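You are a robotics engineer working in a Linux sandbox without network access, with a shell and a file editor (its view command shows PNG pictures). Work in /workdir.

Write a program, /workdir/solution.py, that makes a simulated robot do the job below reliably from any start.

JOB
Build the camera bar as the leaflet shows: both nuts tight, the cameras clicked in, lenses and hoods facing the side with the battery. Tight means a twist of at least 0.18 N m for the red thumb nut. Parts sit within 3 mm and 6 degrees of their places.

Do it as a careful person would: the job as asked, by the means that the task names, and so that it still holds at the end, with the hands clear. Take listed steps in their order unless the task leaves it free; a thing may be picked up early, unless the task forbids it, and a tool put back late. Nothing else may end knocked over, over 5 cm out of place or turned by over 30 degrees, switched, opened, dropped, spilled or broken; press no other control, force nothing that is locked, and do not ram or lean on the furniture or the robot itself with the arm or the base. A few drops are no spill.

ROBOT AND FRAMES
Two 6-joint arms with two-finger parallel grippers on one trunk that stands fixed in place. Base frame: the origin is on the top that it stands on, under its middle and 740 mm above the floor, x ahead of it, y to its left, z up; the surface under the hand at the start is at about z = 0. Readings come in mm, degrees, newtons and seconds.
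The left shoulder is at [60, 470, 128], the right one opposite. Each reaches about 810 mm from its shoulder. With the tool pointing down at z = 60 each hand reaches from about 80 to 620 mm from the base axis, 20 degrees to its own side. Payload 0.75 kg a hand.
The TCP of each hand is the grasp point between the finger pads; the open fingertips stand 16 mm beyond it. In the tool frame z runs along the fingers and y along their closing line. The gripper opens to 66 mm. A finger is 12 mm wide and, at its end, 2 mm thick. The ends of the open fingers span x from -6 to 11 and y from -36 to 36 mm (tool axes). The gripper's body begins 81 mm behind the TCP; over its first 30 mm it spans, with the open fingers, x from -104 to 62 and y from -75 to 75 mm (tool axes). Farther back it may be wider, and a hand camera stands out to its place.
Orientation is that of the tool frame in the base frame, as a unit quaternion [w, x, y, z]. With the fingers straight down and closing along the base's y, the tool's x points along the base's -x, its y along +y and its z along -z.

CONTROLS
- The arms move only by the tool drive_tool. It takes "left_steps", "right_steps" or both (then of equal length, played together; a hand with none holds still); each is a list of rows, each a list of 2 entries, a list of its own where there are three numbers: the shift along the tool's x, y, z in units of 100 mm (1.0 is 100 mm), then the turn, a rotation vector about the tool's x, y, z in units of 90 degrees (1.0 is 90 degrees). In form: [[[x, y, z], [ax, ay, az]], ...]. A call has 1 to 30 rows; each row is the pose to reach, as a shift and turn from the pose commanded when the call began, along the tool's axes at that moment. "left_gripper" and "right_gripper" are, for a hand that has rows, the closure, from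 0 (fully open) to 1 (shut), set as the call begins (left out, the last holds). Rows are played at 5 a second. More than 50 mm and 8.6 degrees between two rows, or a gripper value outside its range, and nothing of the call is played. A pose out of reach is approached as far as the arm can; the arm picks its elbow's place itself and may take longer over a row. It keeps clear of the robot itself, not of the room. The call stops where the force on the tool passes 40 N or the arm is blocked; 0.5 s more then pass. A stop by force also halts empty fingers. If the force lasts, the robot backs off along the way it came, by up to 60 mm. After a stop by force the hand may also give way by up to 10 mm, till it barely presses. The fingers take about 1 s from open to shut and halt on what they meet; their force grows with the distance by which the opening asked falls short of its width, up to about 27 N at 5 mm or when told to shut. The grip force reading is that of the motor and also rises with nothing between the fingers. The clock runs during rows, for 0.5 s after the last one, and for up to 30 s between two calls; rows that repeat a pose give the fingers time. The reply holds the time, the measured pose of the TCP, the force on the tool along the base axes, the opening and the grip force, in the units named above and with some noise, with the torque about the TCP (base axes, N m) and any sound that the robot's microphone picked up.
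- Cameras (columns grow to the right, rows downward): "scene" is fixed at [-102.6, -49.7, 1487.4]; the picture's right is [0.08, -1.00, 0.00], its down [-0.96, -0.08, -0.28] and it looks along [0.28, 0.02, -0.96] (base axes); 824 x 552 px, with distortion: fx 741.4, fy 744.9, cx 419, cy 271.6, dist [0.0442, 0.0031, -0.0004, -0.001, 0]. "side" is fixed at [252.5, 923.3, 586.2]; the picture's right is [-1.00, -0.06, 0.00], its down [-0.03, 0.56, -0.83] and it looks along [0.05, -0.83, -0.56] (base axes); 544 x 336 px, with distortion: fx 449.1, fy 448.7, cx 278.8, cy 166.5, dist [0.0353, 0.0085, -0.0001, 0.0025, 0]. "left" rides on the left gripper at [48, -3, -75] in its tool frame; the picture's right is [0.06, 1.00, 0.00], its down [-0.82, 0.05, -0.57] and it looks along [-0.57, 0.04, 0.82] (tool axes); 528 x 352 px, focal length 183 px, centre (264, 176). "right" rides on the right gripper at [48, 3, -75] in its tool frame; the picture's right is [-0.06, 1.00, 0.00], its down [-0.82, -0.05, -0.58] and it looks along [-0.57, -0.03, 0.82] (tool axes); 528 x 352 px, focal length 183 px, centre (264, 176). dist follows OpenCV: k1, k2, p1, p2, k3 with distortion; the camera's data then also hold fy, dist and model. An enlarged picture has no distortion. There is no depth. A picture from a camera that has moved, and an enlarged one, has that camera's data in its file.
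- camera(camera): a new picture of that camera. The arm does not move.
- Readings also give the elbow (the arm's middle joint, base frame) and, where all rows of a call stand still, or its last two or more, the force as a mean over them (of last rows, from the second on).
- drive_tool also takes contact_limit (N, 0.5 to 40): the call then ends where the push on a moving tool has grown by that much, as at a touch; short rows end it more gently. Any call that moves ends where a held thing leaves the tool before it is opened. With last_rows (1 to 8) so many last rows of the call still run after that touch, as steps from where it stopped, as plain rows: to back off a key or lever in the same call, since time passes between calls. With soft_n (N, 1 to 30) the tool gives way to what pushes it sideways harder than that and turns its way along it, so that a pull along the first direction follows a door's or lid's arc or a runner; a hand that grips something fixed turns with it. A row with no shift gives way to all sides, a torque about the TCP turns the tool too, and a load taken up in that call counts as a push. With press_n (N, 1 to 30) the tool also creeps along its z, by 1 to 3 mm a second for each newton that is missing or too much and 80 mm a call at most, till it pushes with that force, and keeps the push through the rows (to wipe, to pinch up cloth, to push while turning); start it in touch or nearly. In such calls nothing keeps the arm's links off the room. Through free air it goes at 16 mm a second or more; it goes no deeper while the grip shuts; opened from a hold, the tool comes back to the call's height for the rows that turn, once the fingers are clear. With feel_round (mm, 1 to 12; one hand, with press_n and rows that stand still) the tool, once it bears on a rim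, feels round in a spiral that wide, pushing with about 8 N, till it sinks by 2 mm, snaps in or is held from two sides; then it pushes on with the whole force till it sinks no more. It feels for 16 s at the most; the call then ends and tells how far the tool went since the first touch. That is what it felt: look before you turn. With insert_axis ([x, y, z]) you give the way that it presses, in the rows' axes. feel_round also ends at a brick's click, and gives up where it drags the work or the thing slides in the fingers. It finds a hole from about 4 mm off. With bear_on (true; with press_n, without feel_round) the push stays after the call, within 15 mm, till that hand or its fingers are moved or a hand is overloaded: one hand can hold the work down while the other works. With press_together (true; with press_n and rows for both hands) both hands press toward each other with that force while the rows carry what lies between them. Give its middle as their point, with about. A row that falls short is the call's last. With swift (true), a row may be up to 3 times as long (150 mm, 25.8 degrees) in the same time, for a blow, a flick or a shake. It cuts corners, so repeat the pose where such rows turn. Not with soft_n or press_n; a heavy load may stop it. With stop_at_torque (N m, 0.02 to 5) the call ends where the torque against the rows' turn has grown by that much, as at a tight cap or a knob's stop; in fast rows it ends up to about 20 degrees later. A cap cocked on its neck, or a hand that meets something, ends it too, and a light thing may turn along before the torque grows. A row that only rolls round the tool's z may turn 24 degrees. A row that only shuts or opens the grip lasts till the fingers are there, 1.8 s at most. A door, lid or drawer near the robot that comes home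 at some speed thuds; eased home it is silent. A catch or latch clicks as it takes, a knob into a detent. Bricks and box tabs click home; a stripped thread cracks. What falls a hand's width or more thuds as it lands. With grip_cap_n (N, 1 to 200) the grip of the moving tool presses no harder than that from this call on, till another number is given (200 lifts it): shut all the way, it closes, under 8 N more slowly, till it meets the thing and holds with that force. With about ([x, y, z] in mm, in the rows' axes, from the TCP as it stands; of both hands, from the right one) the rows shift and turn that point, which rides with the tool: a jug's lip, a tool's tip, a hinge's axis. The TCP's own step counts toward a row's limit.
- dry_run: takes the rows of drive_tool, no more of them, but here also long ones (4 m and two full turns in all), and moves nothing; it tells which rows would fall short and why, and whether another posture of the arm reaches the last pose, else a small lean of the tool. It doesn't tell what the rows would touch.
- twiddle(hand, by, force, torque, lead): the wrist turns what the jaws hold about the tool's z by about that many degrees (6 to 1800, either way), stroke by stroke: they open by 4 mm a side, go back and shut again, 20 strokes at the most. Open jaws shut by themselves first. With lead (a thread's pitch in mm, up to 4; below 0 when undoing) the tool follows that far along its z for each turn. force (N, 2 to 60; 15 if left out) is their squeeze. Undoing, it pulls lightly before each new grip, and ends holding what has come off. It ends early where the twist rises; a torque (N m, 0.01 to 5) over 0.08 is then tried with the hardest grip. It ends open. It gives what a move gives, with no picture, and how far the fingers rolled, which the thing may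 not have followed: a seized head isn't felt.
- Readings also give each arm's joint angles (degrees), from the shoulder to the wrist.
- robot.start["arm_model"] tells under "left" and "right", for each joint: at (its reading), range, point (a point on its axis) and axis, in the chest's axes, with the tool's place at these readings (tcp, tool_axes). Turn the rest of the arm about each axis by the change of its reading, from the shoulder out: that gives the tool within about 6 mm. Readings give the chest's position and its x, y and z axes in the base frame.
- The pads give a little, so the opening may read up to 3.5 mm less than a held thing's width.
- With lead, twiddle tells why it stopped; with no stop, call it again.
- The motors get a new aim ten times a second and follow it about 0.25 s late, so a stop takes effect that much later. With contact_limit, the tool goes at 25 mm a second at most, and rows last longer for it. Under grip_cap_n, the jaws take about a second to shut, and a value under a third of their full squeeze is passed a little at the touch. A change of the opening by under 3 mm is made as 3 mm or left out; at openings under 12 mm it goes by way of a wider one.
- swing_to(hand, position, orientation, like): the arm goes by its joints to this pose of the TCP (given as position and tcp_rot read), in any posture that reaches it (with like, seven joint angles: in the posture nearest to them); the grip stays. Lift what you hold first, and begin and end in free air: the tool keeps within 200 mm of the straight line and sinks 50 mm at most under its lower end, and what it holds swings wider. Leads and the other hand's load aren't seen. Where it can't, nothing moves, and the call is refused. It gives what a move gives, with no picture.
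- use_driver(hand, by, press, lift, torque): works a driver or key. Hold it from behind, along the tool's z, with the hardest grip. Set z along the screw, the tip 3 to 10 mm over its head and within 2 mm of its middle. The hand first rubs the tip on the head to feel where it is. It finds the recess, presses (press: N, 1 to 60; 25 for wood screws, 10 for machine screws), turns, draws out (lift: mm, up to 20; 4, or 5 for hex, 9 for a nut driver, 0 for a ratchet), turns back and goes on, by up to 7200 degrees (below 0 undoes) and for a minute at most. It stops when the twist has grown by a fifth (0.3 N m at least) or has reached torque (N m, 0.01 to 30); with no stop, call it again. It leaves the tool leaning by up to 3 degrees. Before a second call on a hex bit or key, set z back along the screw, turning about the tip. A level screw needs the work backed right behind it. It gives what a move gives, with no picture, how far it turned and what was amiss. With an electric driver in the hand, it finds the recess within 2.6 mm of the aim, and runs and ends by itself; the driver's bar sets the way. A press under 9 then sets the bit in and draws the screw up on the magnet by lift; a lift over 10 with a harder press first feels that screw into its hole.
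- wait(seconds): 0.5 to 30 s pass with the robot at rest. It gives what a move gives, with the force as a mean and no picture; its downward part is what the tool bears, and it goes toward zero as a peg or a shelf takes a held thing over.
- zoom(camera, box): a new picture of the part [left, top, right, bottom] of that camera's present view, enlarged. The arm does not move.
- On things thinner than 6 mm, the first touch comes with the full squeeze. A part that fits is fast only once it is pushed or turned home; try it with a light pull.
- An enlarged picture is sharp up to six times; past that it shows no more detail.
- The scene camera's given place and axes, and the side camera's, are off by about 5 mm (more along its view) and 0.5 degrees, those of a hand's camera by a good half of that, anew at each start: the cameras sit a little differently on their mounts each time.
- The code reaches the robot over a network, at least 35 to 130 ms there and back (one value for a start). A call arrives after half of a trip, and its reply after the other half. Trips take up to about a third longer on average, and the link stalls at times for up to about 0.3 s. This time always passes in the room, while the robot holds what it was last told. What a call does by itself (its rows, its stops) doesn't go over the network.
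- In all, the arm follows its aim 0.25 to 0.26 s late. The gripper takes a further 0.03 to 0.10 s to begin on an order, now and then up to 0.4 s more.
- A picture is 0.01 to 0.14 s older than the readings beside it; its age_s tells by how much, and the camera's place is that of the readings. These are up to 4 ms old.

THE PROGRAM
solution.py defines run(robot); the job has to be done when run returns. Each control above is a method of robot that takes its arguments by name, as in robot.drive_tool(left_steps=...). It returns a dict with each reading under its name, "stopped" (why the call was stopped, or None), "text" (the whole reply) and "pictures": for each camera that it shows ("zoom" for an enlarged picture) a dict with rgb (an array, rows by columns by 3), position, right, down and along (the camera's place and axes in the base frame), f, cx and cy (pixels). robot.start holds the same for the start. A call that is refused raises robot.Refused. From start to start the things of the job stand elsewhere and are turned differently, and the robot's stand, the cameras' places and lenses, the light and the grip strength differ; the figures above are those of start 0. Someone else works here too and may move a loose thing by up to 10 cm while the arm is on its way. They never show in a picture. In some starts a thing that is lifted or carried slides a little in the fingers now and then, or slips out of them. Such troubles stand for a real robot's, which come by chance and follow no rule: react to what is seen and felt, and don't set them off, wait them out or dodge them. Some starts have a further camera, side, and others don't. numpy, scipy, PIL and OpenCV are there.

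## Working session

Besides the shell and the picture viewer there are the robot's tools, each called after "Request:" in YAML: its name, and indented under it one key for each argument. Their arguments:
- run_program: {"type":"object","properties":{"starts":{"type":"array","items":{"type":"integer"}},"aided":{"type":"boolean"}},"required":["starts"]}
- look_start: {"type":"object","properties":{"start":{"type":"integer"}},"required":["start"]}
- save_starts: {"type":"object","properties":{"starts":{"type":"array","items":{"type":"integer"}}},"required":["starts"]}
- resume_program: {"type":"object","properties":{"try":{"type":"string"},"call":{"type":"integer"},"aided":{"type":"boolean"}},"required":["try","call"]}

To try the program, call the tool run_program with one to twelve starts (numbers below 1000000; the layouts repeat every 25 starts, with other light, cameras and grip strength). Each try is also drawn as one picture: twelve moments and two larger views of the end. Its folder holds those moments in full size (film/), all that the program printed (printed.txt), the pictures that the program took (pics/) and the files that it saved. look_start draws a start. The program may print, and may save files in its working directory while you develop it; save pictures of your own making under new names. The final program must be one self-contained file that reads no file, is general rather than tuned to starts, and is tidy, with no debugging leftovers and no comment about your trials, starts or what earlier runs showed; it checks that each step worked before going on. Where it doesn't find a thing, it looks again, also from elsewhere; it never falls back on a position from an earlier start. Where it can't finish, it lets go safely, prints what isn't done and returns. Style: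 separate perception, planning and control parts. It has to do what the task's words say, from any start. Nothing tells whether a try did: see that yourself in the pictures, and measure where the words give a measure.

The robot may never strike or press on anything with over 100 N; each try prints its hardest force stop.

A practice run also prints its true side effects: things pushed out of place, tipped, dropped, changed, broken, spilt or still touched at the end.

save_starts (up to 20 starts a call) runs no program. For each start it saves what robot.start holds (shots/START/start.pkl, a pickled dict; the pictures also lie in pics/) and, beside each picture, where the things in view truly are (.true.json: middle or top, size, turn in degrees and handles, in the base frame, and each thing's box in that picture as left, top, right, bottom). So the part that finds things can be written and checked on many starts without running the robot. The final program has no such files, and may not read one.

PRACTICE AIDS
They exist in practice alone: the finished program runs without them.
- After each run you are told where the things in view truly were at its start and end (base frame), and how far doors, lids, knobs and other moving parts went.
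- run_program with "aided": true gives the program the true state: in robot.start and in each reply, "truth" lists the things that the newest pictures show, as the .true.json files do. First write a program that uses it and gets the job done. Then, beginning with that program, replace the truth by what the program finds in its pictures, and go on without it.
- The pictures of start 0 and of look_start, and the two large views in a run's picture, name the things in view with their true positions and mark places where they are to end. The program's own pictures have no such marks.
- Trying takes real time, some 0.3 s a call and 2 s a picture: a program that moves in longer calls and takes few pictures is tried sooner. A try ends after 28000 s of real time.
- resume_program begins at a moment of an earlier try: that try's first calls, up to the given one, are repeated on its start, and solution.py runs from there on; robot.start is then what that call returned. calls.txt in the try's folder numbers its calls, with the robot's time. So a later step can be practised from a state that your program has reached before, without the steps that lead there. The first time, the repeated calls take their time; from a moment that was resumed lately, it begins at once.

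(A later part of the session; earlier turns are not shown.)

```bash
cd /workdir; for n in 148 151 152 157; do grep -A1 "^$n drive" runs/034_start9/replies.txt | tail -1 | tr '|' '\n' | grep -v -E "^ ?(left_|right_|chest)" ; done; cat runs/*/replies.txt | tr '|' '\n' | grep -v -E "^ *(left_|right_|chest|time|[0-9]+ )" | sed 's/[0-9.]\+/N/g' | cut -c1-150 | sort | uniq -c | sort -rn | head -30
```

```text
    time: 310.1 
 right joints allow a turn about the tool's z of: [280.0, -60.0] 
    time: 311.2 
 right hand out of reach, approached as far as the arm can: row 1 (row 1: the arm would meet the robot's body; short by 3.0 mm and 0.0 degrees) 
 right joints allow a turn about the tool's z of: [0.0, -60.0] 
    time: 313.3 
 right hand out of reach, approached as far as the arm can: row 7 (row 7: the arm would meet the robot's body; short by 6.0 mm and 0.0 degrees) 
 right joints allow a turn about the tool's z of: [0.0, -60.0] 
    time: 328.5 
 right hand out of reach, approached as far as the arm can: row 24 (row 24: the arm is stretched; short by 9.0 mm and 2.0 degrees) 
 right joints allow a turn about the tool's z of: [190.0, -150.0] 
   5125  left joints allow a turn about the tool's z of: [N, -N] 
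   4641  right joints allow a turn about the tool's z of: [N, -N] 
   3993     N times; it has an f, cx and cy of its own
   2435     taken
    202  stops so far: N, the hardest at N N
     51  hardest press of base, trunk or arm so far: N N 
     41  the right upper arm leant on something, up to N N 
     37  stops so far: N
     29  right hand out of reach, approached as far as the arm can: row N (row N: joint N at its end (N is at the shoulder); short by N mm and N degrees) 
     28  heard: snap
     25  right joints allow a turn about the tool's z of: [N, N] 
     22  stopped in row N (left hand): the torque grew by the amount asked; the commanded pose is now the measured one
     17  left hand out of reach, approached as far as the arm can: row N (row N: the arm is stretched; short by N mm and N degrees) 
     16  left hand out of reach, approached as far as the arm can: row N (row N: joint N at its end (N is at the shoulder); short by N mm and N degrees) 
     15  stopped in row N (right hand): the torque grew by the amount asked; the commanded pose is now the measured one
     14  stops so far: N 
     14  stopped in row N (right hand): the arm was blocked (upper arm on something outside); the commanded pose is now the measured one
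      9  right hand out of reach, approached as far as the arm can: row N (row N: the arm is stretched; short by N mm and N degrees) 
      8  strokes: N 
      8  fingers rolled: N 
      6  stopped: the jaws are shut, and hold nothing
      5  stopped in row N (right hand): the held thing left the tool; the commanded pose is now the measured one
      3  stops so far: N, the hardest at N N 
      3  stopped in row N (right hand): the force on the tool passed its limit at N N (the readings are from after the stop); the commanded pose is now the me
      3  stopped in row N (left hand): the held thing left the tool; the commanded pose is now the measured one
      3  heard: thud
      2  stopped: the grip shut on nothing
      2  right hand out of reach, approached as far as the arm can: row N (row N: the arm would meet the robot's body; short by N mm and N degrees) 
      2  left hand out of reach, approached as far as the arm can: row N (row N: the arm can't take that pose from this posture; short by N mm and N degrees) 
      1  the right tool went since the first touch: [-N, N, N] 
```

```bash
cd /workdir; grep -l "out of reach" runs/03*/replies.txt; for f in runs/03*/replies.txt; do grep -B1 "out of reach" $f | tr '|' '\n' | grep -E "^[0-9]+ |out of reach|_joint angles" | cut -c1-170 | awk -v f=$f '{print substr(f,6,11), $0}' ; done | head -120;  grep -l -E "leant|hardest press" runs/*/replies.txt
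```

```text
runs/031_start0/replies.txt
runs/031_start1/replies.txt
runs/031_start2/replies.txt
runs/031_start4/replies.txt
runs/034_start8/replies.txt
runs/034_start9/replies.txt
031_start0/ 89 drive_tool {} 
031_start0/  left_joint angles: [149.1, -24.0, 0.0, 35.3, 99.1, 46.1, -36.6] 
031_start0/  left hand out of reach, approached as far as the arm can: row 27 (row 27: joint 1 at its end (1 is at the shoulder); short by 12.0 mm and 7.0 degrees) 
031_start0/  right_joint angles: [25.8, -29.1, 0.0, 34.4, -1.5, 28.8, 0.7] 
031_start0/ 90 drive_tool {} 
031_start0/  left_joint angles: [174.6, -17.4, 0.0, 34.1, 155.4, 58.0, -18.1] 
031_start0/  left hand out of reach, approached as far as the arm can: row 14 (row 14: joint 1 at its end (1 is at the shoulder); short by 9.0 mm and 8.0 degrees) 
031_start0/  right_joint angles: [25.8, -29.1, 0.0, 34.3, -1.5, 28.8, 0.7] 
031_start0/ 94 drive_tool {} 
031_start0/  left_joint angles: [158.7, -17.5, 0.0, 34.7, 175.8, 61.0, -11.5] 
031_start0/  left hand out of reach, approached as far as the arm can: row 3 (row 3: joint 4 at its end (1 is at the shoulder); short by 35.0 mm and 7.0 degrees) 
031_start0/  right_joint angles: [25.8, -29.3, 0.0, 34.1, -3.0, 29.3, 1.1] 
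031_start0/ 95 drive_tool {} 
031_start0/  left_joint angles: [161.1, -17.7, 0.0, 34.7, 175.2, 61.0, -11.9] 
031_start0/  left hand out of reach, approached as far as the arm can: row 1 (row 1: joint 4 at its end (1 is at the shoulder); short by 20.0 mm and 6.0 degrees) 
031_start0/  right_joint angles: [25.8, -29.3, 0.0, 34.1, -3.0, 29.3, 1.1] 
031_start0/ 99 drive_tool {} 
031_start0/  left_joint angles: [174.9, -10.8, 0.0, 36.0, 74.2, 27.8, -15.8] 
031_start0/  left hand out of reach, approached as far as the arm can: row 19 (row 19: joint 1 at its end (1 is at the shoulder); short by 19.0 mm and 4.0 degrees) 
031_start0/  right_joint angles: [25.4, -29.8, 0.0, 33.9, -3.9, 29.2, 1.5] 
031_start0/ 100 drive_tool {} 
031_start0/  left_joint angles: [114.4, -4.6, 0.0, 51.5, 28.0, 24.2, 4.4] 
031_start0/  left hand out of reach, approached as far as the arm can: row 14 (row 14: the arm would meet the robot's body; short by 30.0 mm and 5.0 degrees) 
031_start0/  right_joint angles: [25.3, -29.8, 0.0, 33.9, -3.9, 29.2, 1.5] 
031_start0/ 103 drive_tool {} 
031_start0/  left_joint angles: [174.8, -19.2, 0.0, 40.7, 102.2, 33.3, -26.4] 
031_start0/  left hand out of reach, approached as far as the arm can: row 23 (row 23: joint 1 at its end (1 is at the shoulder); short by 14.0 mm and 2.0 degrees) 
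031_start0/  right_joint angles: [24.7, -30.4, 0.0, 33.7, -5.9, 29.5, 1.9] 
031_start0/ 107 drive_tool {} 
031_start0/  left_joint angles: [175.2, -7.9, 0.0, 29.1, 85.5, 28.5, -18.7] 
031_start0/  left hand out of reach, approached as far as the arm can: row 14 (row 14: joint 1 at its end (1 is at the shoulder); short by 21.0 mm and 3.0 degrees) 
031_start0/  right_joint angles: [24.3, -31.1, 0.0, 32.9, -7.6, 30.7, 2.5] 
031_start0/ 111 drive_tool {} 
031_start0/  left_joint angles: [175.1, -20.2, 0.0, 40.6, 105.8, 34.0, -25.0] 
031_start0/  left hand out of reach, approached as far as the arm can: row 24 (row 24: joint 1 at its end (1 is at the shoulder); short by 24.0 mm and 5.0 degrees) 
031_start0/  right_joint angles: [23.7, -31.8, 0.0, 31.8, -11.4, 32.3, 2.7] 
031_start1/ 101 drive_tool {} 
031_start1/  left_joint angles: [143.7, -23.4, 0.0, 34.0, -124.3, 51.3, 28.8] 
031_start1/  left hand out of reach, approached as far as the arm can: row 10 (row 10: the arm is stretched; short by 5.0 mm and 0.0 degrees) 
031_start1/  right_joint angles: [27.7, -28.5, 0.0, 34.1, 7.7, 30.3, 0.0] 
031_start1/ 105 drive_tool {} 
031_start1/  left_joint angles: [143.4, -23.2, 0.0, 33.8, -123.4, 51.0, 28.5] 
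031_start1/  left hand out of reach, approached as far as the arm can: row 1 (row 1: the arm is stretched; short by 6.0 mm and 1.0 degrees) 
031_start1/  right_joint angles: [29.1, -28.9, 0.0, 33.0, 14.4, 31.1, -3.6] 
031_start1/ 109 drive_tool {} 
031_start1/  left_joint angles: [168.4, -6.4, 0.0, 14.3, -136.0, 48.0, 15.7] 
031_start1/  left hand out of reach, approached as far as the arm can: row 4 (row 4: the arm is stretched; short by 20.0 mm and 1.0 degrees) 
031_start1/  right_joint angles: [28.7, -29.4, 0.0, 33.0, 16.0, 31.1, -4.8] 
031_start1/ 113 drive_tool {} 
031_start1/  left_joint angles: [166.2, -5.7, 0.0, 15.0, -133.6, 48.0, 16.1] 
031_start1/  left hand out of reach, approached as far as the arm can: row 2 (row 2: the arm is stretched; short by 32.0 mm and 3.0 degrees) 
031_start1/  right_joint angles: [28.1, -29.9, 0.0, 32.9, 16.7, 31.4, -6.0] 
031_start1/ 114 drive_tool {} 
031_start1/  left_joint angles: [92.4, -24.6, 0.0, 40.2, -77.3, 43.5, 35.0] 
031_start1/  left hand out of reach, approached as far as the arm can: row 3 (row 3: the arm is stretched; short by 6.0 mm and 0.0 degrees) 
031_start1/  right_joint angles: [28.0, -29.9, 0.0, 32.9, 16.7, 31.4, -6.0] 
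031_start1/ 117 drive_tool {} 
031_start1/  left_joint angles: [173.7, -6.7, 0.0, 21.8, -142.7, 54.2, 24.6] 
031_start1/  left hand out of reach, approached as far as the arm can: row 5 (row 5: joint 1 at its end (1 is at the shoulder); short by 22.0 mm and 2.0 degrees) 
031_start1/  right_joint angles: [27.4, -30.4, 0.0, 32.4, 17.8, 31.9, -7.0] 
031_start1/ 120 drive_tool {} 
031_start1/  left_joint angles: [172.8, -3.5, 0.0, 16.9, -137.7, 52.1, 23.0] 
031_start1/  left hand out of reach, approached as far as the arm can: row 2 (row 2: the arm is stretched; short by 32.0 mm and 3.0 degrees) 
031_start1/  right_joint angles: [27.4, -30.5, 0.0, 31.5, 18.9, 32.7, -8.6] 
031_start1/ 121 drive_tool {} 
031_start1/  left_joint angles: [120.7, -29.0, 0.0, 48.8, -105.5, 53.8, 43.9] 
031_start1/  left hand out of reach, approached as far as the arm can: row 4 (row 4: the arm can't take that pose from this posture; short by 5.0 mm and 0.0 degrees) 
031_start1/  right_joint angles: [27.4, -30.5, 0.0, 31.5, 18.9, 32.7, -8.6] 
031_start2/ 98 drive_tool {} 
031_start2/  left_joint angles: [175.3, -18.4, 0.0, 34.6, -143.4, 72.3, 20.1] 
031_start2/  left hand out of reach, approached as far as the arm can: row 16 (row 16: joint 1 at its end (1 is at the shoulder); short by 11.0 mm and 1.0 degrees) 
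031_start2/  right_joint angles: [39.3, -31.5, 0.0, 34.5, 0.7, 30.6, 1.6] 
031_start2/ 100 drive_tool {} 
031_start2/  left_joint angles: [175.2, 3.9, 0.0, 24.3, -132.7, 67.6, 12.0] 
031_start2/  left hand out of reach, approached as far as the arm can: row 8 (row 8: joint 1 at its end (1 is at the shoulder); short by 11.0 mm and 1.0 degrees) 
031_start2/  right_joint angles: [39.3, -31.5, 0.0, 34.5, 0.7, 30.7, 1.6] 
031_start2/ 101 drive_tool {} 
031_start2/  left_joint angles: [175.4, -14.6, 0.0, 44.9, -144.1, 71.3, 20.8] 
031_start2/  left hand out of reach, approached as far as the arm can: row 4 (row 4: joint 1 at its end (1 is at the shoulder); short by 21.0 mm and 2.0 degrees) 
031_start2/  right_joint angles: [39.3, -31.5, 0.0, 34.5, 0.7, 30.7, 1.6] 
031_start2/ 103 drive_tool {} 
031_start2/  left_joint angles: [175.3, -14.8, 0.0, 45.3, -144.2, 71.4, 20.9] 
031_start2/  right_joint angles: [175.6, -18.3, 0.0, 33.9, 154.4, 55.9, -15.0] 
031_start2/  right hand out of reach, approached as far as the arm can: row 9 (row 9: joint 1 at its end (1 is at the shoulder); short by 3.0 mm and 4.0 degrees) 
031_start2/ 104 drive_tool {} 
031_start2/  left_joint angles: [175.3, -14.8, 0.0, 45.3, -144.2, 71.4, 20.9] 
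031_start2/  right_joint angles: [175.0, -18.2, 0.0, 34.0, 154.0, 56.9, -13.5] 
031_start2/  right hand out of reach, approached as far as the arm can: row 1 (row 1: joint 1 at its end (1 is at the shoulder); short by 30.0 mm and 6.0 degrees) 
031_start4/ 109 drive_tool {} 
031_start4/  left_joint angles: [39.7, -31.5, 0.0, 35.1, 0.4, 30.1, 2.4] 
031_start4/  right_joint angles: [174.1, -18.7, 0.0, 35.1, -150.3, 55.7, 23.2] 
031_start4/  right hand out of reach, approached as far as the arm can: row 16 (row 16: joint 1 at its end (1 is at the shoulder); short by 19.0 mm and 2.0 degrees) 
031_start4/ 111 drive_tool {} 
031_start4/  left_joint angles: [39.7, -31.5, 0.0, 35.1, 0.4, 30.2, 2.4] 
031_start4/  right_joint angles: [167.3, 1.2, 0.0, 15.6, -130.9, 49.4, 12.1] 
031_start4/  right hand out of reach, approached as far as the arm can: row 5 (row 5: the arm is stretched; short by 13.0 mm and 1.0 degrees) 
031_start4/ 113 drive_tool {'left_gripper': 0.5606060606060606} 
031_start4/  left_joint angles: [174.8, -18.9, 0.0, 35.7, -149.4, 55.6, 23.4] 
031_start4/  left hand out of reach, approached as far as the arm can: row 15 (row 15: joint 1 at its end (1 is at the shoulder); short by 7.0 mm and 1.0 degrees) 
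031_start4/  right_joint angles: [166.4, -24.3, 0.0, 41.1, -146.8, 57.7, 27.4] 
031_start4/ 114 drive_tool {'left_gripper': 0.5606060606060606} 
031_start4/  left_joint angles: [65.3, -1.8, 0.0, 14.1, -12.7, 58.8, -9.2] 
031_start4/  left hand out of reach, approached as far as the arm can: row 6 (row 6: the arm is stretched; short by 19.0 mm and 3.0 degrees) 
031_start4/  right_joint angles: [166.4, -24.3, 0.0, 41.2, -146.8, 57.7, 27.4] 
031_start4/ 117 drive_tool {} 
031_start4/  left_joint angles: [66.2, -2.0, 0.0, 13.4, -14.6, 59.7, -9.1] 
031_start4/  left hand out of reach, approached as far as the arm can: row 1 (row 1: the arm is stretched; short by 9.0 mm and 1.0 degrees) 
031_start4/  right_joint angles: [166.4, -24.3, 0.0, 41.2, -146.8, 57.7, 27.4] 
031_start4/ 118 drive_tool {} 
031_start4/  left_joint angles: [65.9, -1.6, 0.0, 12.5, -14.3, 60.1, -9.3] 
031_start4/  right_joint angles: [175.1, 0.2, 0.0, 21.9, -138.4, 53.0, 15.1] 
031_start4/  right hand out of reach, approached as far as the arm can: row 8 (row 8: joint 1 at its end (1 is at the shoulder); short by 30.0 mm and 3.0 degrees) 
031_start4/ 119 drive_tool {} 
031_start4/  left_joint angles: [65.9, -1.6, 0.0, 12.4, -14.3, 60.1, -9.3] 
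031_start4/  right_joint angles: [175.3, -3.3, 0.0, 23.5, -141.6, 52.0, 16.2] 
031_start4/  right hand out of reach, approached as far as the arm can: row 4 (row 4: joint 1 at its end (1 is at the shoulder); short by 16.0 mm and 0.0 degrees) 
031_start4/ 132 drive_tool {} 
031_start4/  left_joint angles: [65.9, -1.6, 0.0, 12.3, -14.3, 60.2, -9.3] 
031_start4/  right_joint angles: [169.6, 3.5, 0.0, 15.4, -130.4, 48.8, 11.9] 
031_start4/  right hand out of reach, approached as far as the arm can: row 3 (row 3: the arm is stretched; short by 30.0 mm and 3.0 degrees) 
runs/031_start0/replies.txt
runs/031_start1/replies.txt
```

```bash
cd /workdir; cat src/g_planner.py src/h_vantage.py
```

```text
# ======================================================================================
# PLANNING: ways through the room
# ======================================================================================

class Router:
    """Plans one arm's ways among fixed boxes, with the boxes that ride on its tool."""

    def __init__(self, kinematics, in_hand, obstacles):
        self.kinematics, self.in_hand = kinematics, in_hand
        self.obstacles, self.base = obstacles, kinematics.base()

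    def clearance(self, joints, enough=30.0):
        body = self.kinematics.body(joints, self.in_hand)
        hand = Boxes(body.poses[..., 4:, :, :], body.halves[4:])
        return np.minimum(body.clearance(self.obstacles, enough), hand.clearance(self.base, enough))

    @staticmethod
    def stride(a, b):
        """About how far the hand's farthest corner moves between joint angles, in mm."""
        return np.linalg.norm((a - b) * (9, 9, 7, 4, 4, 2), axis=-1)

    def route(self, start, goal):
        """Joint angles from the start to the goal, with straight stretches between them, or None."""
        for clear in (24.0, 13.0, 6.0):
            way = self._route(start, goal, clear)
            if way is not None:
                return way
        return None

    def _route(self, start, goal, clear):
        """A way that keeps so many mm clear; near its two ends it may be as tight as they are."""
        ends = np.array([start, goal])
        tools, tight = self.kinematics.forward(ends), self.clearance(ends)

        def free(a, b):
            joints = np.linspace(a, b, int(self.stride(a, b) / 14) + 2)
            away = np.linalg.norm(self.kinematics.forward(joints)[:, None, :3, 3] - tools[:, :3, 3], axis=-1)
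            needed = np.minimum((np.minimum(tight, clear) - 1.5 + 0.25 * np.maximum(away - 45, 0)).min(axis=1), clear)
            return (self.clearance(joints) >= needed).all()

        if free(start, goal):
            return ends
        random = np.random.default_rng(0)
        exits = [shift(*far * way) @ tool for tool in tools for far in (45, 85, 145) for way in
                 (Z, -tool[:3, 2], *(turn(2, yaw_of(tool) + angle)[:3, 0] + 0.05 * Z for angle in range(0, 360, 45)))]
        lifted = [end - (0, up, bend, 0, -0.5 * (up + bend), 0)
                  for end in ends for up in (8, 18, 32, 46) for bend in (-15, 0, 20)]
        nodes, least = np.vstack([self.kinematics.solve(np.array(exits)), lifted]), min(tight.min() - 1.5, clear)
        for spread in (0, 20) if clear < 10 else (0,):
            stray = nodes[random.integers(len(nodes), size=3 * spread)] + random.normal(0, spread, (3 * spread, 6))
            nodes = np.vstack([nodes, stray])
            nodes = nodes[(self.kinematics.room(nodes) > -2) & (self.clearance(nodes) > least)]
            way = self._search(np.vstack([ends, nodes]), least, free)
            if way is not None:
                return way
        return None

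    def _search(self, nodes, least, free):
        """The shortest way from the first node to the second whose stretches prove free.

        While none does, ever more points of all long stretches are tried at once for the least clearance.
        """
        lengths, proven = self.stride(nodes[:, None], nodes) + 60.0, set()
        for attempt in range(200):
            share = {6: 0.5, 12: 0.27, 18: 0.73, 40: 0.13, 50: 0.87}.get(attempt)
            if share:
                a, b = np.nonzero(np.triu(lengths > 250))
                hit = self.clearance(nodes[a] + share * (nodes[b] - nodes[a]), least + 1) < least
                lengths[a[hit], b[hit]] = lengths[b[hit], a[hit]] = 0.0
            before = dijkstra(lengths, indices=1, return_predecessors=True)[1]
            if before[0] < 0:
                return None
            way = [0]
            while way[-1] != 1:
                way.append(before[way[-1]])
            for a, b in sorted(set(zip(way, way[1:])) - proven, key=lambda pair: lengths[pair]):
                if not free(nodes[a], nodes[b]):
                    lengths[a, b] = lengths[b, a] = 0.0
                    break
                proven.add((a, b))
            else:
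                return nodes[way]
        return None


# ======================================================================================
# PLANNING: grasps, and where to set a part down to grasp it anew
# ======================================================================================

PINCH = 9.0 * Z

# For each kind: the axis along which the fingers close, its width there, and the points to pinch, best first.
GRIPS = {
    UPRIGHT: [(1, 20.0, [(0, 0, 78), (0, 0, 58)])],
    RAIL: [(1, 36.0, [(0, 0, 9.5), (0, 0, 11), (0, 0, 12.5), (0, 0, 13.5)])],
    NUT: [(1, 25.5, [(0, 0, 10), (0, 0, 12), (0, 0, 5)])],
    CRADLE: [(1, 34.8, [(0, 0, 11), (0, 0, 14), (0, 0, 7), (14, 0, 11)]), (0, 58.8, [(0, 0, 13), (0, 0, 10), (0, 0, 7)])],
    CAMERA: [(0, 52.0, [(0, 0, 42), (0, 0, 31), (0, 0, 20)]), (1, 28.0, [(0, 0, 44), (0, 0, 31), (0, 0, 18)])],
    HOOD: [(0, 58.8, [(0, 4, 15), (0, 4, 11)])],
    BATTERY: [(1, 28.0, [(x, 0, 50) for x in (5, 0, 10, 15, 20)] + [(0, 0, 32), (0, 0, 14)])],
    RECORDER: [(1, 50.0, [(0, 0, 20)] + [(x, 0, 22.5) for x in (0, 12, 6, 18)] + [(0, 0, 8)])],
}
AWKWARD_GRIPS = {CAMERA: [(2, 62.0, [(0, 0, 31)])], HOOD: [(1, 49.5, [(0, 0, 19)])]}


class Grasp:
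    """A pose of the tool in a part's frame, with the part's width between the fingers."""

    def __init__(self, pose, width, cost=0.0):
        self.pose, self.width, self.cost = pose, width, cost
        self.opening = min(width + 9.0, 66.0)


def grasps_of(kind, awkward):
    """The grasps all round a kind; the awkward ones, across it or by the fingertips, are for where there is little room."""
    angles = [a + b for a in (0, 90, 180, 270) for b in (0, 5, 10, 15, 22, 30, 38, 45, 52, 60, 68, 75, 80, 85)]
    grasps = []
    for order, (axis, width, points) in enumerate(GRIPS[kind] + awkward * AWKWARD_GRIPS.get(kind, [])):
        across, cost = (turn(2, 90), np.eye(4), turn(0, 90))[axis], 0.4 * order if order < len(GRIPS[kind]) else 3.0
        for (rank, point), angle, flip in itertools.product(enumerate(points), angles, (0, 180)):
            pose = shift(*point) @ across @ turn(1, angle) @ turn(2, flip) @ shift(*-PINCH)
            for back in (0, 5, 10) if awkward else (0,):
                if not back or (np.abs(apply(pose, (0, 0, 11 - back)) - kind.middle) < kind.size / 2).all():
                    grasps.append(Grasp(pose @ shift(z=-back), width, cost + 0.25 * rank + 0.4 * back))
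    return grasps


class Transfer:
    """One carry: the hand takes the part, seen as lying at start, with a grasp and sets it down at end."""

    def __init__(self, hand, grasp, start, end, last, cost):
        self.hand, self.grasp, self.start, self.end, self.last, self.cost = hand, grasp, start, end, last, cost


class Station:
    """A pose at which a part is taken or set down, with the cost of each hand and grasp there.

    rise is how far the part is lifted there, back how far the open hand draws back, tilt how far it may lean,
    and gate a shift by which the lifted part comes in.
    """

    RISE, CLEAR = 34.0, 34.0

    def __init__(self, planner, pose, rise=RISE, back=42.0, tilt=62.0, weight=1.0, gate=np.eye(4)):
        self.planner, self.rise, self.back, self.gate, self.checked = planner, rise, back, gate, False
        self.poses = pose @ np.array(planner.kind.symmetries)
        self.tools = self.poses[:, None] @ planner.poses
        self.costs = np.full((len(HANDS),) + self.tools.shape[:2], np.inf)
        lean = np.degrees(np.arccos(np.clip(-self.tools[..., 2, 2], -1, 1)))
        usable = (lean <= tilt) & (np.abs(self.tools[..., 2, 1]) < 0.6)
        tools = self.tools[usable]
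        lever = apply(pose, planner.kind.middle) - tools[:, :3, 3] - tools[:, :3, :3] @ PINCH
        cost = weight * (lean[usable] / 35) ** 2 + np.linalg.norm(lever[:, :2], axis=1) / 25
        for index, hand in enumerate(HANDS):
            kinematics = planner.world.kinematics[hand]
            room = kinematics.room(kinematics.solve(self.key_poses(tools)))
            self.costs[index][usable] = np.where(room.min(axis=0) > 1.5, cost + np.maximum(1 - room[0] / 22, 0) ** 2 * 1.5, np.inf)
        for hand, tool in planner.world.shunned:
            self.costs[HANDS.index(hand)] += np.clip(1.2 - self.distances(tool) / 30, 0, 1.2)

    def distances(self, tool):
        """How far each grasp's tool is from a pose, a degree counting for about as much as a mm."""
        return np.linalg.norm((self.tools - tool)[..., :3, :] * (50, 50, 50, 1), axis=(-2, -1))

    def key_poses(self, tools):
        keys = [tools, tools @ shift(z=-self.back), shift(z=self.rise) @ tools]
        return np.array(keys + [self.gate @ key for key in keys[1:] if self.gate[:3, 3].any()])

    def check(self, obstacles, least=1.0):
        """Rules out the grasps with which the robot's boxes come nearer than least to an obstacle or the parked arm."""
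        self.checked, planner = True, self.planner
        part = planner.kind.boxes.at(self.poses[0])
        for (index, hand), opening in itertools.product(enumerate(HANDS), set(planner.openings)):
            which = np.isfinite(self.costs[index]) & (planner.openings == opening)
            if not which.any():
                continue
            tools, fingers = self.tools[which], gripper_boxes(opening)
            router = Router(planner.world.kinematics[hand], fingers, Boxes.join(obstacles, planner.parked[hand]))
            keys = self.key_poses(tools)
            between = np.concatenate([keys, [tools @ shift(z=-self.back / 2), shift(z=self.rise / 2) @ tools]])
            free = router.clearance(router.kinematics.solve(between)).min(axis=0) > least
            free &= fingers.at(tools).clearance(part) > 1.9
            roomy = fingers.grown(np.array([4, 4, -1])).at(tools).clearance(obstacles[1:])
            self.costs[index][which] += np.where(free, np.clip(-roomy / 4, 0, 1), np.inf)

    def favour(self, hand, tool):
        """Makes all grasps dearer but those of this hand with the tool near this pose."""
        self.costs += 1.5
        self.costs[HANDS.index(hand)] -= np.clip(1.5 - self.distances(tool) / 12, 0, 1.5)

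    @property
    def best(self):
        """The cost of each hand and grasp with the best of the part's symmetries."""
        return self.costs.min(axis=1).ravel()


class GraspPlanner:
    """Finds the cheapest chain of carries that brings a part to a step's place.

    held is the hand and grasp that have it now. For a step that is not yet due, the first carry only sets it aside.
    """

    REGRASP = 3.0

    def __init__(self, world, thing, step, parked, held=None, awkward=False):
        self.world, self.thing, self.kind, self.step = world, thing, thing.kind, step
        self.parked, self.held, self.awkward, self.early = parked, held, awkward, step is not world.next_step
        self.grasps = ([held[1]] if held else []) + grasps_of(thing.kind, awkward)
        self.poses = np.array([grasp.pose for grasp in self.grasps])
        self.openings = np.array([grasp.opening for grasp in self.grasps])
        self.own = np.tile([grasp.cost for grasp in self.grasps], len(HANDS))
        self.future = Boxes.join(world.obstacles(thing), *world.boxes_before(step))

    def hemmed_in(self):
        """Whether the room and the grown build will leave hardly any grasp, even with all loose parts gone."""
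        start, world = Station(self, self.thing.pose), self.world
        start.check(Boxes.join(world.obstacles(*world.loose(*PARTS)), *world.boxes_before(self.step)))
        return np.isfinite(start.costs).sum() < 6

    def plan(self, near=None):
        """The first carry of the best chain, or None; near is a hand and a pose that it had better keep."""
        if self.held:
            start, first = None, np.full(len(self.own), np.inf)
            first[HANDS.index(self.held[0]) * len(self.grasps)] = 0.0
        else:
            start = Station(self, self.thing.pose)
            start.check(self.world.obstacles(self.thing))
            if near:
                start.favour(*near)
            first = start.best
        if not np.isfinite(first).any():
            return None
        step = self.step
        goal = Station(self, self.world.place_of(step) @ step.entry, step.depth + 10, Station.CLEAR, step.lean, 2.0,
                       self.world.gate_of(step))
        goal.check(self.future, -1.0 if self.awkward else 1.0)
        direct = None if self.early else self.chain(start, first, goal, [])
        return direct if direct and direct.cost <= 5 else self.chain(start, first, goal, self.free_stations())

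    def chain(self, start, first, goal, stations):
        """The first carry of the best chain by way of up to three stations, which are checked only as they are used."""
        fresh = np.tile(np.where((np.arange(len(self.grasps)) == 0) & bool(self.held), np.inf, 0.0), len(HANDS))
        while True:
            values, chain = goal.best + self.own, []
            costs = np.array([station.best for station in stations]).reshape(-1, len(values))
            for level in range(3 if stations else 0):
                onward = costs + values + fresh
                via = costs + onward.min(axis=1, keepdims=True) + self.REGRASP + self.own
                if self.early and level == 2:
                    values = np.full(len(values), np.inf)
                chain.insert(0, (via.min(axis=0) < values, via.argmin(axis=0), onward.argmin(axis=1)))
                values = np.minimum(values, via.min(axis=0))
            choice = int(np.argmin(first + values))
            if not np.isfinite(first[choice] + values[choice]):
                return None
            used, link = [], choice
            for better, station, onward in chain:
                if better[link]:
                    used.append(stations[station[link]])
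                    link = onward[station[link]]
            if all(station.checked for station in used):
                break
            next(station for station in used if not station.checked).check(self.future)
        hand, grasp = divmod(choice, len(self.grasps))
        start, end = (s and s.poses[s.costs[hand, :, grasp].argmin()] for s in (start, (used + [goal])[0]))
        return Transfer(HANDS[hand], self.grasps[grasp], start, end, not used, first[choice] + values[choice])

    def free_stations(self):
        """Stations at free spots of the table and the trays, for the ways in which the part stands well."""
        kind, world = self.kind, self.world
        fixed = Boxes.join(world.obstacles(self.thing)[1:], *(arm.base() for arm in world.kinematics.values()))
        spots = world.spots(20)
        on_pocket = world.foot.pose @ shift(-25, -30, 28)
        stations = [Station(self, on_pocket)] if kind is RAIL and kind.boxes.at(on_pocket).clearance(fixed) > -1 else []
        overturns = [alike for alike in kind.lookalikes if alike[2, 2] < 0]
        for rest, overturn in itertools.product(kind.rests.values(), [np.eye(4)] + overturns):
            if self.worth_resting(rest @ overturn):
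                for yaw in range(0, 360 // len(kind.symmetries), 30):
                    poses = spots @ turn(2, yaw) @ rest @ overturn
                    room = kind.boxes.at(poses).clearance(fixed.above(TRAY_FLOOR + 1), 60.0)
                    stations += [Station(self, poses[k]) for k in self.spread_out(spots, room)]
        return stations

    def worth_resting(self, lying):
        """Whether to set the part down in this way: upright or as it lies, or any way while it is far from upright."""
        up = self.thing.pose[2, :3]
        return lying[2, 2] > 0.9 or lying[2, :3] @ up > 0.9 or up[2] < -0.3 or self.kind is CAMERA and lying[2, 1] > 0.9

    @staticmethod
    def spread_out(spots, room):
        """The roomiest spots near some points between and before the arms."""
        chosen = set()
        for point in ((200, 0), (170, -130), (170, 130), (330, -200), (330, 200), (380, -370), (380, 370)):
            merit = np.where(room > 14, room - 0.25 * np.linalg.norm(spots[:, :2, 3] - point, axis=1), -np.inf)
            if np.isfinite(merit.max()):
                chosen.add(int(merit.argmax()))
        return chosen


# ======================================================================================
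# PLANNING: where to look from
# ======================================================================================

def vantages(router, mount, point, distances, clear, slant=55):
    """Joint angles with which the hand's camera sees a point over its fingers, with so many mm of room."""
    random, count = np.random.default_rng(0), 1500
    angles = random.uniform((0, 180 - slant, 0), (360, 180, 360), (count, 3))
    sights = frame(Rotation.from_euler("ZYZ", angles, degrees=True).as_matrix(), point)
    sights[:, :3, 3] -= sights[:, :3, 2] * random.uniform(*distances, (count, 1))
    joints = router.kinematics.solve(sights @ turn(0, -17) @ inverse(mount))
    joints = joints[router.kinematics.room(joints) > 8]
    return joints[router.clearance(joints, clear + 1) > clear]


def showings(router, thing, grasp, view):
    """Joint angles with which a held thing turns the side with its spots to a fixed camera, high over the table."""
    kinematics = router.kinematics
    joints = np.random.default_rng(0).uniform((-90, -40, 26, -100, 12, -160), (90, 25, 90, 100, 80, 160), (40000, 6))
    joints = joints[kinematics.room(joints) > 3]
    poses = kinematics.forward(joints) @ inverse(grasp.pose)
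    middles, normals = poses[:, :3, 3], poses[:, :3, :3] @ thing.kind.spots[0, 1]
    facing = (unit(view.pose[:3, 3] - middles) * normals).sum(axis=1)
    good = (facing > 0.7) & (middles[:, 0] > 160) & (middles[:, 2] < 860) & view.inside(view.project(middles)[0], 70)
    joints, poses = joints[good], poses[good]
    free = router.clearance(joints) > 29
    joints, poses = joints[free][:150], poses[free][:150]
    hand = gripper_boxes(grasp.width)
    bare = [not kinematics.body(q, hand).shape().hides(view.pose[:3, 3], apply(pose, thing.kind.spots.sum(axis=1))).any()
            for q, pose in zip(joints, poses)]
    return joints[np.array(bare, bool)]


def nut_stroke(router, place):
    """Joint angles along the longest clockwise roll of the hand round a nut's place, with the least lean that will do."""
    kinematics, best = router.kinematics, np.zeros((0, 6))
    away = place[:2, 3] - kinematics.shoulder[:2, 3]
    facing = shift(*place[:3, 3]) @ turn(2, np.degrees(np.arctan2(away[1], away[0])))
    for lean in range(0, 21, 2):
        tool = facing @ shift(z=11.5 + lean / 12) @ turn(1, 180 - lean) @ shift(*-PINCH)
        joints = np.repeat(kinematics.solve(np.array([tool, tool @ shift(z=-30)]))[:, None], 33, axis=1)
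        joints[..., 5] = np.linspace(-160, 160, 33)
        blocked = ((kinematics.room(joints) < 4) | (router.clearance(joints) < 0.5)).any(axis=0)
        ends = np.flatnonzero(np.r_[True, blocked, True])
        longest = np.diff(ends).argmax()
        best = max(best, joints[0, ends[longest]:ends[longest + 1] - 1], key=len)
        if len(best) > 17:
            break
    return best


def unloading(router, held, spots):
    """The tool's pose that brings the boxes held in it down over one of some spots, as flat and as free as can be."""
    spins = np.array([turn(2, yaw) @ turn(1, 180 + lean) for yaw in range(0, 360, 45) for lean in range(-45, 46, 15)])
    lowest, own = ((spins[:, 2, :3] @ boxes.shape().points.T).min(axis=1) for boxes in (router.in_hand, held))
    tilts = np.degrees(np.arccos(np.abs(spins[:, 2, :3] @ held.poses[0, :3, :3]).max(axis=1).clip(0, 1)))
    tools = (spots[:, None] @ frame(spins[:, :3, :3], np.outer(2 - lowest, Z))).reshape(-1, 4, 4)
    costs = np.tile(own - lowest + tilts / 4, len(spots))
    joints = router.kinematics.solve(np.array([tools, shift(z=40) @ tools]))
    good = np.flatnonzero((router.kinematics.room(joints) > 10).all(axis=0))
    good = good[np.argsort(costs[good])[:1500]]
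    above_floor = Router(router.kinematics, router.in_hand, router.obstacles.above(TRAY_FLOOR + 1))
    room = above_floor.clearance(joints[:, good]).min(axis=0)
    return tools[good[np.where(room > 8, costs[good] - room / 3, np.inf).argmin()]] if (room > 8).any() else None


class HoleSearch:
    """Where an opening is likely to be, round where it was seen, given the spots at which a part did not go in."""

    def __init__(self):
        self.spots = np.array(list(itertools.product(np.linspace(-4, 4, 21), repeat=2)))
        self.odds = np.exp(-0.5 * (self.spots ** 2).sum(axis=1) / 1.3 ** 2)

    def nearness(self, spot):
        return np.exp(-(np.linalg.norm(self.spots - spot, axis=-1) / 1.3) ** 4)

    def likeliest(self):
        return self.spots[(self.nearness(self.spots[:, None]) @ self.odds).argmax()]

    def rule_out(self, spot):
        self.odds *= 1 - 0.9 * self.nearness(spot)
```

```bash
cd /workdir; for f in runs/034_start8/replies.txt; do grep -B1 "out of reach" $f | tr '|' '\n' | grep -E "^[0-9]+ |out of reach|_joint angles" | cut -c1-170 ; done | head -40; grep -n MISHAP runs/034_start8/log.txt | cut -c1-120; grep -n "checkpoint" runs/034_start8/log.txt | cut -c1-50 | tail -22
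```

```text
719 drive_tool {'grip_cap_n': 200.0, 'left_gripper': 0.0757575757575758} 
 left_joint angles: [47.2, 35.9, 0.0, 56.5, 31.1, 59.2, 125.3] 
 left hand out of reach, approached as far as the arm can: row 1 (row 1: the arm can't take that pose from this posture; short by 0.0 mm and 3.0 degrees) 
 right_joint angles: [8.1, -8.4, 0.0, 37.1, -1.9, 28.3, 2.7] 
188: 208 MISHAP the upright does not go down 
885: 911 MISHAP the hood does not sit right 
898: 931 MISHAP the hood is not where it was 
944: 976 MISHAP the hood is not at its place 
1021:1077 MISHAP the hood does not sit right 
1061:1147 MISHAP the hood is not where it was 
1096:1212 MISHAP no hood can be taken as things lie 
1131:1279 MISHAP no hood can be taken as things lie 
1171:1348 MISHAP the hood is not where it was 
1202:1408 MISHAP the hood is not where it was 
532: 610 == checkpoint cradle sim 1194 s, real 151
549: 624 == checkpoint over cradle sim 1222 s, rea
574: 642 == checkpoint camera sim 1242 s, real 156
625: 703 == checkpoint over camera sim 1369 s, rea
649: 721 == checkpoint camera sim 1394 s, real 173
699: 764 == checkpoint over camera sim 1476 s, rea
729: 786 == checkpoint camera sim 1505 s, real 185
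751: 803 == checkpoint over camera sim 1536 s, rea
772: 818 == checkpoint hood sim 1557 s, real 1925 
793: 833 == checkpoint over hood sim 1580 s, real 
836: 871 == checkpoint hood sim 1640 s, real 2034 
853: 886 == checkpoint over hood sim 1666 s, real 
893: 928 == checkpoint hood sim 1707 s, real 2121 
905: 948 == checkpoint hood sim 1726 s, real 2143 
921: 960 == checkpoint over hood sim 1750 s, real 
979:1043 == checkpoint hood sim 1988 s, real 2585 
999:1062 == checkpoint over hood sim 2069 s, real 
1056:1144 == checkpoint hood sim 2327 s, real 3167
1095:1212 == checkpoint hood sim 2602 s, real 3676
1130:1279 == checkpoint hood sim 2872 s, real 4169
1166:1345 == checkpoint hood sim 3136 s, real 4644
1196:1402 == checkpoint hood sim 3318 s, real 5091
```

```bash
cd /workdir; cat dev/off.py; cat src/b_parts.py
```

```text
"""offline helpers: exec(open('/workdir/dev/off.py').read())"""
import glob, json, pickle, sys, os, types
os.environ['OMP_NUM_THREADS']='1'
for _f in sorted(glob.glob('/workdir/src/*.py'))+['/workdir/dev/harness.py']: exec(compile(open(_f).read(),_f,'exec'),globals())
def log(*a):
    if VERBOSE: print(*map(_fmt,a))
VERBOSE=True
def keep_picture(*a): pass
def load(path):
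    _DEV['robot']=None
    n,job,extra=_U(open(path,'rb')).load(); _DEV['job']=job
    return job,extra
def pic(path):
    d=json.load(open(path[:-4]+'.json')); d['rgb']=cv2.imread(path)[:,:,::-1].copy(); return d
def draw(view,items,scale=2,gamma=0.6):
    im=cv2.resize((255*(view.image[:,:,::-1]/255.)**gamma).astype(np.uint8),None,fx=scale,fy=scale,interpolation=cv2.INTER_CUBIC)
    for k,(shape,pose) in enumerate(items):
        c=Contour(view,shape,pose,[it for j,it in enumerate(items) if j!=k])
        for p,h in zip(c.pixels,c.half):
            a=((p-h*0.5+0.5)*scale-0.5)*16; b=((p+h*0.5+0.5)*scale-0.5)*16
            cv2.line(im,tuple(int(x) for x in a),tuple(int(x) for x in b),((0,255,0),(255,0,255))[k%2],1,cv2.LINE_AA,4)
    return im

# ======================================================================================
# GEOMETRY: the parts, with z up as they are built in, x along the rail and -y to the front
# ======================================================================================

def foot_shape():
    shape = Shape().box((-125, -66, 0), (125, 66, 14), radius=1.6, corner=8.4)
    for x in STUD_X:
        shape.fence((x, RAIL_Y), (10.6, 10.6), (15.3, 15.3), 14, 40, 0.5, 1.7)
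    shape.fence((-60, -30), (50.9, 14.9), (53.55, 17.55), 14, 28, 0.1, 1.0)
    return shape.fence((60, -28), (45.9, 25.9), (48.55, 28.55), 14, 24, 0.1, 1.0)


def upright_shape():
    shape = Shape().box((-10, -10, 0), (10, 10, 100), radius=0.3)
    return shape.rod(0, 0, 2.95, 100, 125.3).ring(np.array([0, 0, 126.0]), 2.3, count=8)


def rail_shape():
    shape = Shape().box((-134, -18, 0), (134, 18, 12), corner=4)
    for x in PEG_X:
        shape.box((x - 6.9, -6.9, 12), (x + 6.9, 6.9, 21), radius=0.3)
    for x in STUD_X:
        shape.ring(np.array([x, 0, 12.0]), 3.4, inward=True, count=8).ring(np.array([x, 0, 0.0]), 3.4, -Z, True, count=8)
    return shape


def nut_shape():
    shape = Shape().rod(0, 0, 12.9, 6, 14).rod(0, 0, 7.5, 0, 6, weight=0.5)
    shape.ring(15 * Z, 12.05, weight=0.6).ring(6 * Z, 12.85, -Z, weight=0.6).ring(0 * Z, 7.5, -Z, weight=0.5)
    return shape.ring(15 * Z, 3.2, inward=True, count=8, weight=2).ring(0 * Z, 3.2, -Z, True, count=8, weight=2)


def cradle_shape():
    shape = Shape().outline((-29.4, -17.4, 0), (29.4, 17.4, 20), radius=0.3, corner=2.2)
    for low, high in (((26.8, -16.8, 0), (28.8, 16.8, 20)), ((-28.8, 14.75, 0), (28.8, 16.8, 20)),
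                      ((7.45, -16.8, 0), (28.8, 16.8, 11)), ((-28.8, 7.45, 0), (28.8, 16.8, 11))):
        shape.block(low, high).block(np.multiply(low, (-1, -1, 1)), np.multiply(high, (-1, -1, 1)))
    shape.outline((-26.8, -14.75, 11), (26.8, 14.75, 20), inward=True, sides=0)
    shape.outline((-7.45, -7.45, 0), (7.45, 7.45, 11), inward=True, sides=0, bottom=0)
    for side in (X, -X, Y, -Y):
        along = np.cross(Z, side)
        shape.edge(7.45 * (side - along), 7.45 * (side + along), -side, -Z)
    return shape


def camera_shape(lenses=True):
    shape = Shape().box((-26, -14, 0), (26, 14, 62), radius=4.5, bottom=1.0)
    for x, z, radius in LENSES if lenses else ():
        shape.ring(np.array([x, -14.3, z]), radius - 1.0, -Y, inward=True, weight=1.5)
    return shape


def hood_shape():
    a, b, wall, roof = 29.4, 24.75, 2.5, 24.8
    shape = Shape().box((-a, -b, roof), (a, b, 27), bottom=0, sides=0).block((-a, b - wall, 0), (a, b, roof))
    shape.edge((wall - a, -b, roof), (a - wall, -b, roof), -Y, -Z).edge((-a, b, 0), (a, b, 0), Y, -Z)
    shape.edge((wall - a, b - wall, 0), (a - wall, b - wall, 0), -Y, -Z)
    for side in (-1, 1):
        outer, inner = side * a, side * (a - wall)
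        shape.block((outer, -b, 0), (inner, b, roof))
        shape.edge((outer, -b, 0), (outer, b, 0), side * X, -Z).edge((inner, -b, 0), (inner, b - wall, 0), -side * X, -Z)
        shape.edge((outer, -b, 0), (outer, -b, 27), side * X, -Y).edge((outer, b, 0), (outer, b, 27), side * X, Y)
        shape.edge((inner, -b, 0), (inner, -b, roof), -side * X, -Y)
    return shape


def tray_shape():
    shape = Shape().block((-138, -143, 0), (138, 143, TRAY_FLOOR - 1))
    return shape.fence((0, 0), (136, 141), (140, 145), TRAY_FLOOR, 14, radius=1.5, corner=6)


def leaflet_shape():
    lean = shift(z=6) @ turn(1, 30.5)
    shape = Shape().solid(apply(lean, list(itertools.product((0, 3), (-210, 210), (0, 297)))))
    for a, b, out in (((0, -210, 0), (0, 210, 0), -Z), ((0, -210, 297), (0, 210, 297), Z),
                      ((0, -210, 0), (0, -210, 297), -Y), ((0, 210, 0), (0, 210, 297), Y)):
        shape.edge(apply(lean, a), apply(lean, b), -lean[:3, 0], lean[:3, :3] @ out)
    return shape.block((20, -210, 0), (190, 210, 4))


def leaflet_boxes():
    sheet = Boxes.between(((-2, -214, 0), (30, 214, 299))).at(shift(z=6) @ turn(1, 30.5))
    return Boxes.join(sheet, Boxes.between(((40, -214, 0), (195, 214, 60)), ((100, -150, 0), (195, 150, 170))))


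def finger_shape(opening):
    """Both fingers in the tool's frame, a little larger than they are, for what they hide."""
    shape = Shape()
    outline = [(-6.5, 17.5, -1.2, 3.5), (10, 17.5, -1.2, 3.5), (-22, -25, 2, 23), (22, -25, 2, 23),
               (-32, -50, 4, 29), (31, -48, 4, 29), (-24, -72, 4, 29), (24, -72, 4, 29)]
    for side in (-1, 1):
        shape.solid([(x, side * (opening / 2 + y), z) for x, z, *faces in outline for y in faces])
    return shape


def gripper_boxes(opening):
    """The fingers, the bar that carries them, the motor, the cameras and the wrist in the tool's frame."""
    fingers = [((x0, side * (opening / 2 + inner), z0), (x1, side * (opening / 2 + outer), z1)) for side in (-1, 1)
               for x0, x1, inner, outer, z0, z1 in (
                   (-6, 9.5, 0, 4.5, 11, 16), (-8, 11, 0.5, 7, 6, 11), (-10, 12, 1, 10, 0, 6), (-14, 15, 1.5, 15, -10, 0),
                   (-18, 18, 2.5, 20, -20, -10), (-24, 24, 3.5, 26.5, -35, -20), (-30, 30, 5, 27, -62, -35),
                   (-22, 21, 5, 27, -71, -62))]
    return Boxes.between(*fingers, ((-22, -76, -96), (20, 76, -71)), ((-30, -54, -116), (26, 54, -80)),
                         ((-40, -38, -133), (28, 38, -85)), ((-113, -24, -141), (-38, 24, -94)),
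                         ((20, -10, -92), (63, 10, -70)), ((-32, -32, -225), (32, 32, -133)))


RAIL_Y, STUD_X, PEG_X, TRAY_FLOOR = 36.0, (-56.0, 56.0), (-110.0, 0.0, 110.0), 4.0
LENSES = ((-7.0, 36.0, 10.0), (13.0, 44.0, 5.5), (13.0, 30.0, 5.5))
HALF_TURN = [np.eye(4), turn(2, 180)]
QUARTER_TURNS = [turn(2, angle) for angle in (0, 90, 180, 270)]
LYING = {"up": np.eye(4), "front": turn(0, 90), "back": turn(0, -90), "over": turn(0, 180),
         "left": turn(1, -90), "right": turn(1, 90)}

# Redness, blueness, their spread, and by how much a thing of the colour is at least lighter than what is round it.
COLOURS = {"grey": (0.0, 0.0, 0.13, -9), "dark": (0.0, 0.02, 0.13, -9), "white": (0.0, 0.0, 0.11, 0.35),
           "metal": (0.0, 0.03, 0.11, 0.3), "cork": (0.1, -0.17, 0.13, -9), "orange": (0.52, -0.68, 0.24, -9),
           "red": (0.75, -0.1, 0.36, -9), "blue": (-0.52, 0.6, 0.36, -9), "green": (-0.48, -0.22, 0.27, -9)}


class Kind:
    """A kind of thing: its looks, the turns that leave it the same, how it can lie and the room it takes.

    rests names the ways to lie, the usual ones first; spans are its boxes' corners, if one box is too coarse.
    lookalikes are the turns that only its spots tell apart: (point, normal) pairs where it lacks its colour.
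    """

    def __init__(self, name, shape, colour, count, symmetries, rests=("up",), spans=None, lookalikes=(), spots=(), usual=1):
        self.name, self.shape, self.colour, self.count, self.symmetries = name, shape, colour, count, symmetries
        self.spots, self.usual = np.array(spots, float).reshape(-1, 2, 3), usual
        edges = shape.edges
        reach = edges[:, 12:13] * (1 - np.abs(unit(edges[:, 3:6] - edges[:, :3])))
        ends = np.vstack([edges[:, k:k + 3] + side * reach for k in (0, 3) for side in (-1, 1)] + [shape.points])
        self.low, self.high = ends.min(axis=0), ends.max(axis=0)
        self.middle, self.size = (self.low + self.high) / 2, self.high - self.low
        self.boxes = spans if isinstance(spans, Boxes) else Boxes.between(*(spans or [(self.low, self.high)]))
        self.rests = {name: shift(z=self.height(LYING[name]) / 2) @ LYING[name] @ shift(*-self.middle) for name in rests}
        self.lookalikes = [np.eye(4)] + [shift(*self.middle) @ turn(axis, 180) @ shift(*-self.middle) for axis in lookalikes]

    def height(self, pose):
        return np.abs(pose[2, :3]) @ self.size

    def resting(self, rest, x, y, z, yaw):
        """The pose of the thing lying on the level z with its middle over (x, y)."""
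        return shift(x, y, z) @ turn(2, yaw) @ self.rests[rest]

    def levelled(self, pose, z):
        """The nearest pose at which the thing lies flat on the level z."""
        up = np.eye(3)[np.abs(pose[2, :3]).argmax()]
        up = pose[:3, :3] @ up * np.sign(pose[2, :3] @ up)
        flat = frame(cv2.Rodrigues(unit(np.cross(up, Z)) * np.radians(tilt_between(up, Z)))[0] @ pose[:3, :3], 0.0)
        return shift(*apply(pose, self.middle)[:2], z + self.height(flat) / 2) @ flat @ shift(*-self.middle)

    def alike(self, pose, other):
        """Of the poses that look like this one, the nearest to the other."""
        return max((pose @ s for s in self.symmetries), key=lambda p: np.trace(p[:3, :3].T @ other[:3, :3]))


FOOT = Kind("foot", foot_shape(), "grey", 1, [np.eye(4)], spans=[
    ((-125, -66, 0), (125, 66, 14)), ((-113.6, -47.6, 14), (-6.4, -12.4, 28)), ((11.4, -56.6, 14), (108.6, 0.6, 24)),
    *(((x - 15.3, RAIL_Y - 15.3, 14), (x + 15.3, RAIL_Y + 15.3, 40)) for x in STUD_X)])
TRAY = Kind("tray", tray_shape(), "cork", 2, HALF_TURN, spans=[
    ((-140, -145, 0), (140, 145, TRAY_FLOOR)), *(((136 * s, -145, 0), (140 * s, 145, 15)) for s in (-1, 1)),
    *(((-140, 141 * s, 0), (140, 145 * s, 15)) for s in (-1, 1))])
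LEAFLET = Kind("leaflet", leaflet_shape(), "paper", 1, [np.eye(4)], spans=leaflet_boxes())
HOLDER = Kind("holder", Shape().fence((0, 0), (11, 11), (15, 15), 0, 24), "cork", 2, QUARTER_TURNS)
UPRIGHT = Kind("upright", upright_shape(), "metal", 2, QUARTER_TURNS, ["up", "front"],
               [((-10, -10, 0), (10, 10, 100)), ((-3, -3, 100), (3, 3, 126))])
RAIL = Kind("rail", rail_shape(), "dark", 1, HALF_TURN, ["up", "front", "over"],
            [((-134, -18, 0), (134, 18, 12)), *(((x - 7, -7, 12), (x + 7, 7, 21)) for x in PEG_X)])
NUT = Kind("nut", nut_shape(), "red", 2, [turn(2, angle) for angle in range(0, 360, 15)], ["up", "over", "front"],
           Boxes.join(*(Boxes.between(((-12.6, -5.3, 0), (12.6, 5.3, 15))).at(turn(2, a)) for a in (0, 45, 90, 135))))
CRADLE = Kind("cradle", cradle_shape(), "dark", 3, HALF_TURN, ["up", "over", "front", "left"])
CAMERA = Kind("camera", camera_shape(False), "white", 3, [np.eye(4)], ["front", "up", "left"], lookalikes=(0, 1, 2),
              spots=[((x, -14, z), -Y) for x, z, _ in LENSES], usual=3)
HOOD = Kind("hood", hood_shape(), "orange", 3, [np.eye(4)], ["up", "over", "back", "front", "left", "right"],
            lookalikes=(2,), spots=[((x, -24.75, 8), -Y) for x in (-12, 0, 12)])
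BATTERY = Kind("battery", Shape().box((-50, -14, 0), (50, 14, 64), radius=4.8), "blue", 1, [np.eye(4)],
               ["up", "front", "back", "left"], lookalikes=(2,), spots=[((x, 14, 40), Y) for x in (-25, 0, 25)])
RECORDER = Kind("recorder", Shape().box((-45, -25, 0), (45, 25, 28), radius=2.5), "green", 1, HALF_TURN,
                ["up", "front"])
PARTS = [RAIL, HOOD, BATTERY, RECORDER, NUT, CRADLE, CAMERA, UPRIGHT]


class Step:
    """One step of the leaflet: a kind of part, its place in the foot's frame and the steps whose parts carry it.

    depth is how far it goes down from where it first meets them, and proud how far it stays up till it is screwed
    or clicked home. entry is its pose in the place's frame when it is let go, and snug how far it is drawn to the
    front, against a wall, on its way down. lean is how far the hand may be from upright, and gate how far in front
    of the place it comes down and leaves again. thing is the part once it sits there, and fast tells that it is home.
    """

    def __init__(self, kind, place, depth, carriers=(), proud=0.0, entry=np.eye(4), snug=0.0, lean=50.0, gate=0.0):
        self.kind, self.place, self.depth, self.carriers = kind, place, depth, list(carriers)
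        self.proud, self.entry, self.snug, self.lean, self.gate = proud, entry, snug, lean, gate
        self.thing, self.fast = None, False


def leaflet_steps():
    """The steps in their order. The finished bar is in the hand's way for the last two, which go in tipped forward."""
    uprights = [Step(UPRIGHT, shift(x, RAIL_Y, 14), 26) for x in STUD_X]
    rail = Step(RAIL, shift(0, RAIL_Y, 114), 26, uprights)
    nuts = [Step(NUT, shift(x, RAIL_Y, 126), 14, [upright], proud=6, lean=16) for x, upright in zip(STUD_X, uprights)]
    cradles = [Step(CRADLE, shift(x, RAIL_Y, 126), 9, [rail]) for x in PEG_X]
    cameras = [Step(CAMERA, cradle.place @ shift(z=11), 9, [cradle], proud=2) for cradle in cradles]
    hoods = [Step(HOOD, camera.place @ shift(0, -7.6, 37.2), 25, [camera], snug=1) for camera in cameras]
    recorder = Step(RECORDER, shift(60, -28, 14), 10, entry=shift(y=-21.5) @ turn(0, 19) @ shift(y=25))
    battery = Step(BATTERY, shift(-60, -30, 14), 10, entry=shift(0, -11.5, 4) @ turn(0, 14) @ shift(y=14),
                   snug=2.5, lean=62, gate=30)
    return [*uprights, rail, *nuts, *cradles, *cameras, *hoods, recorder, battery]
```

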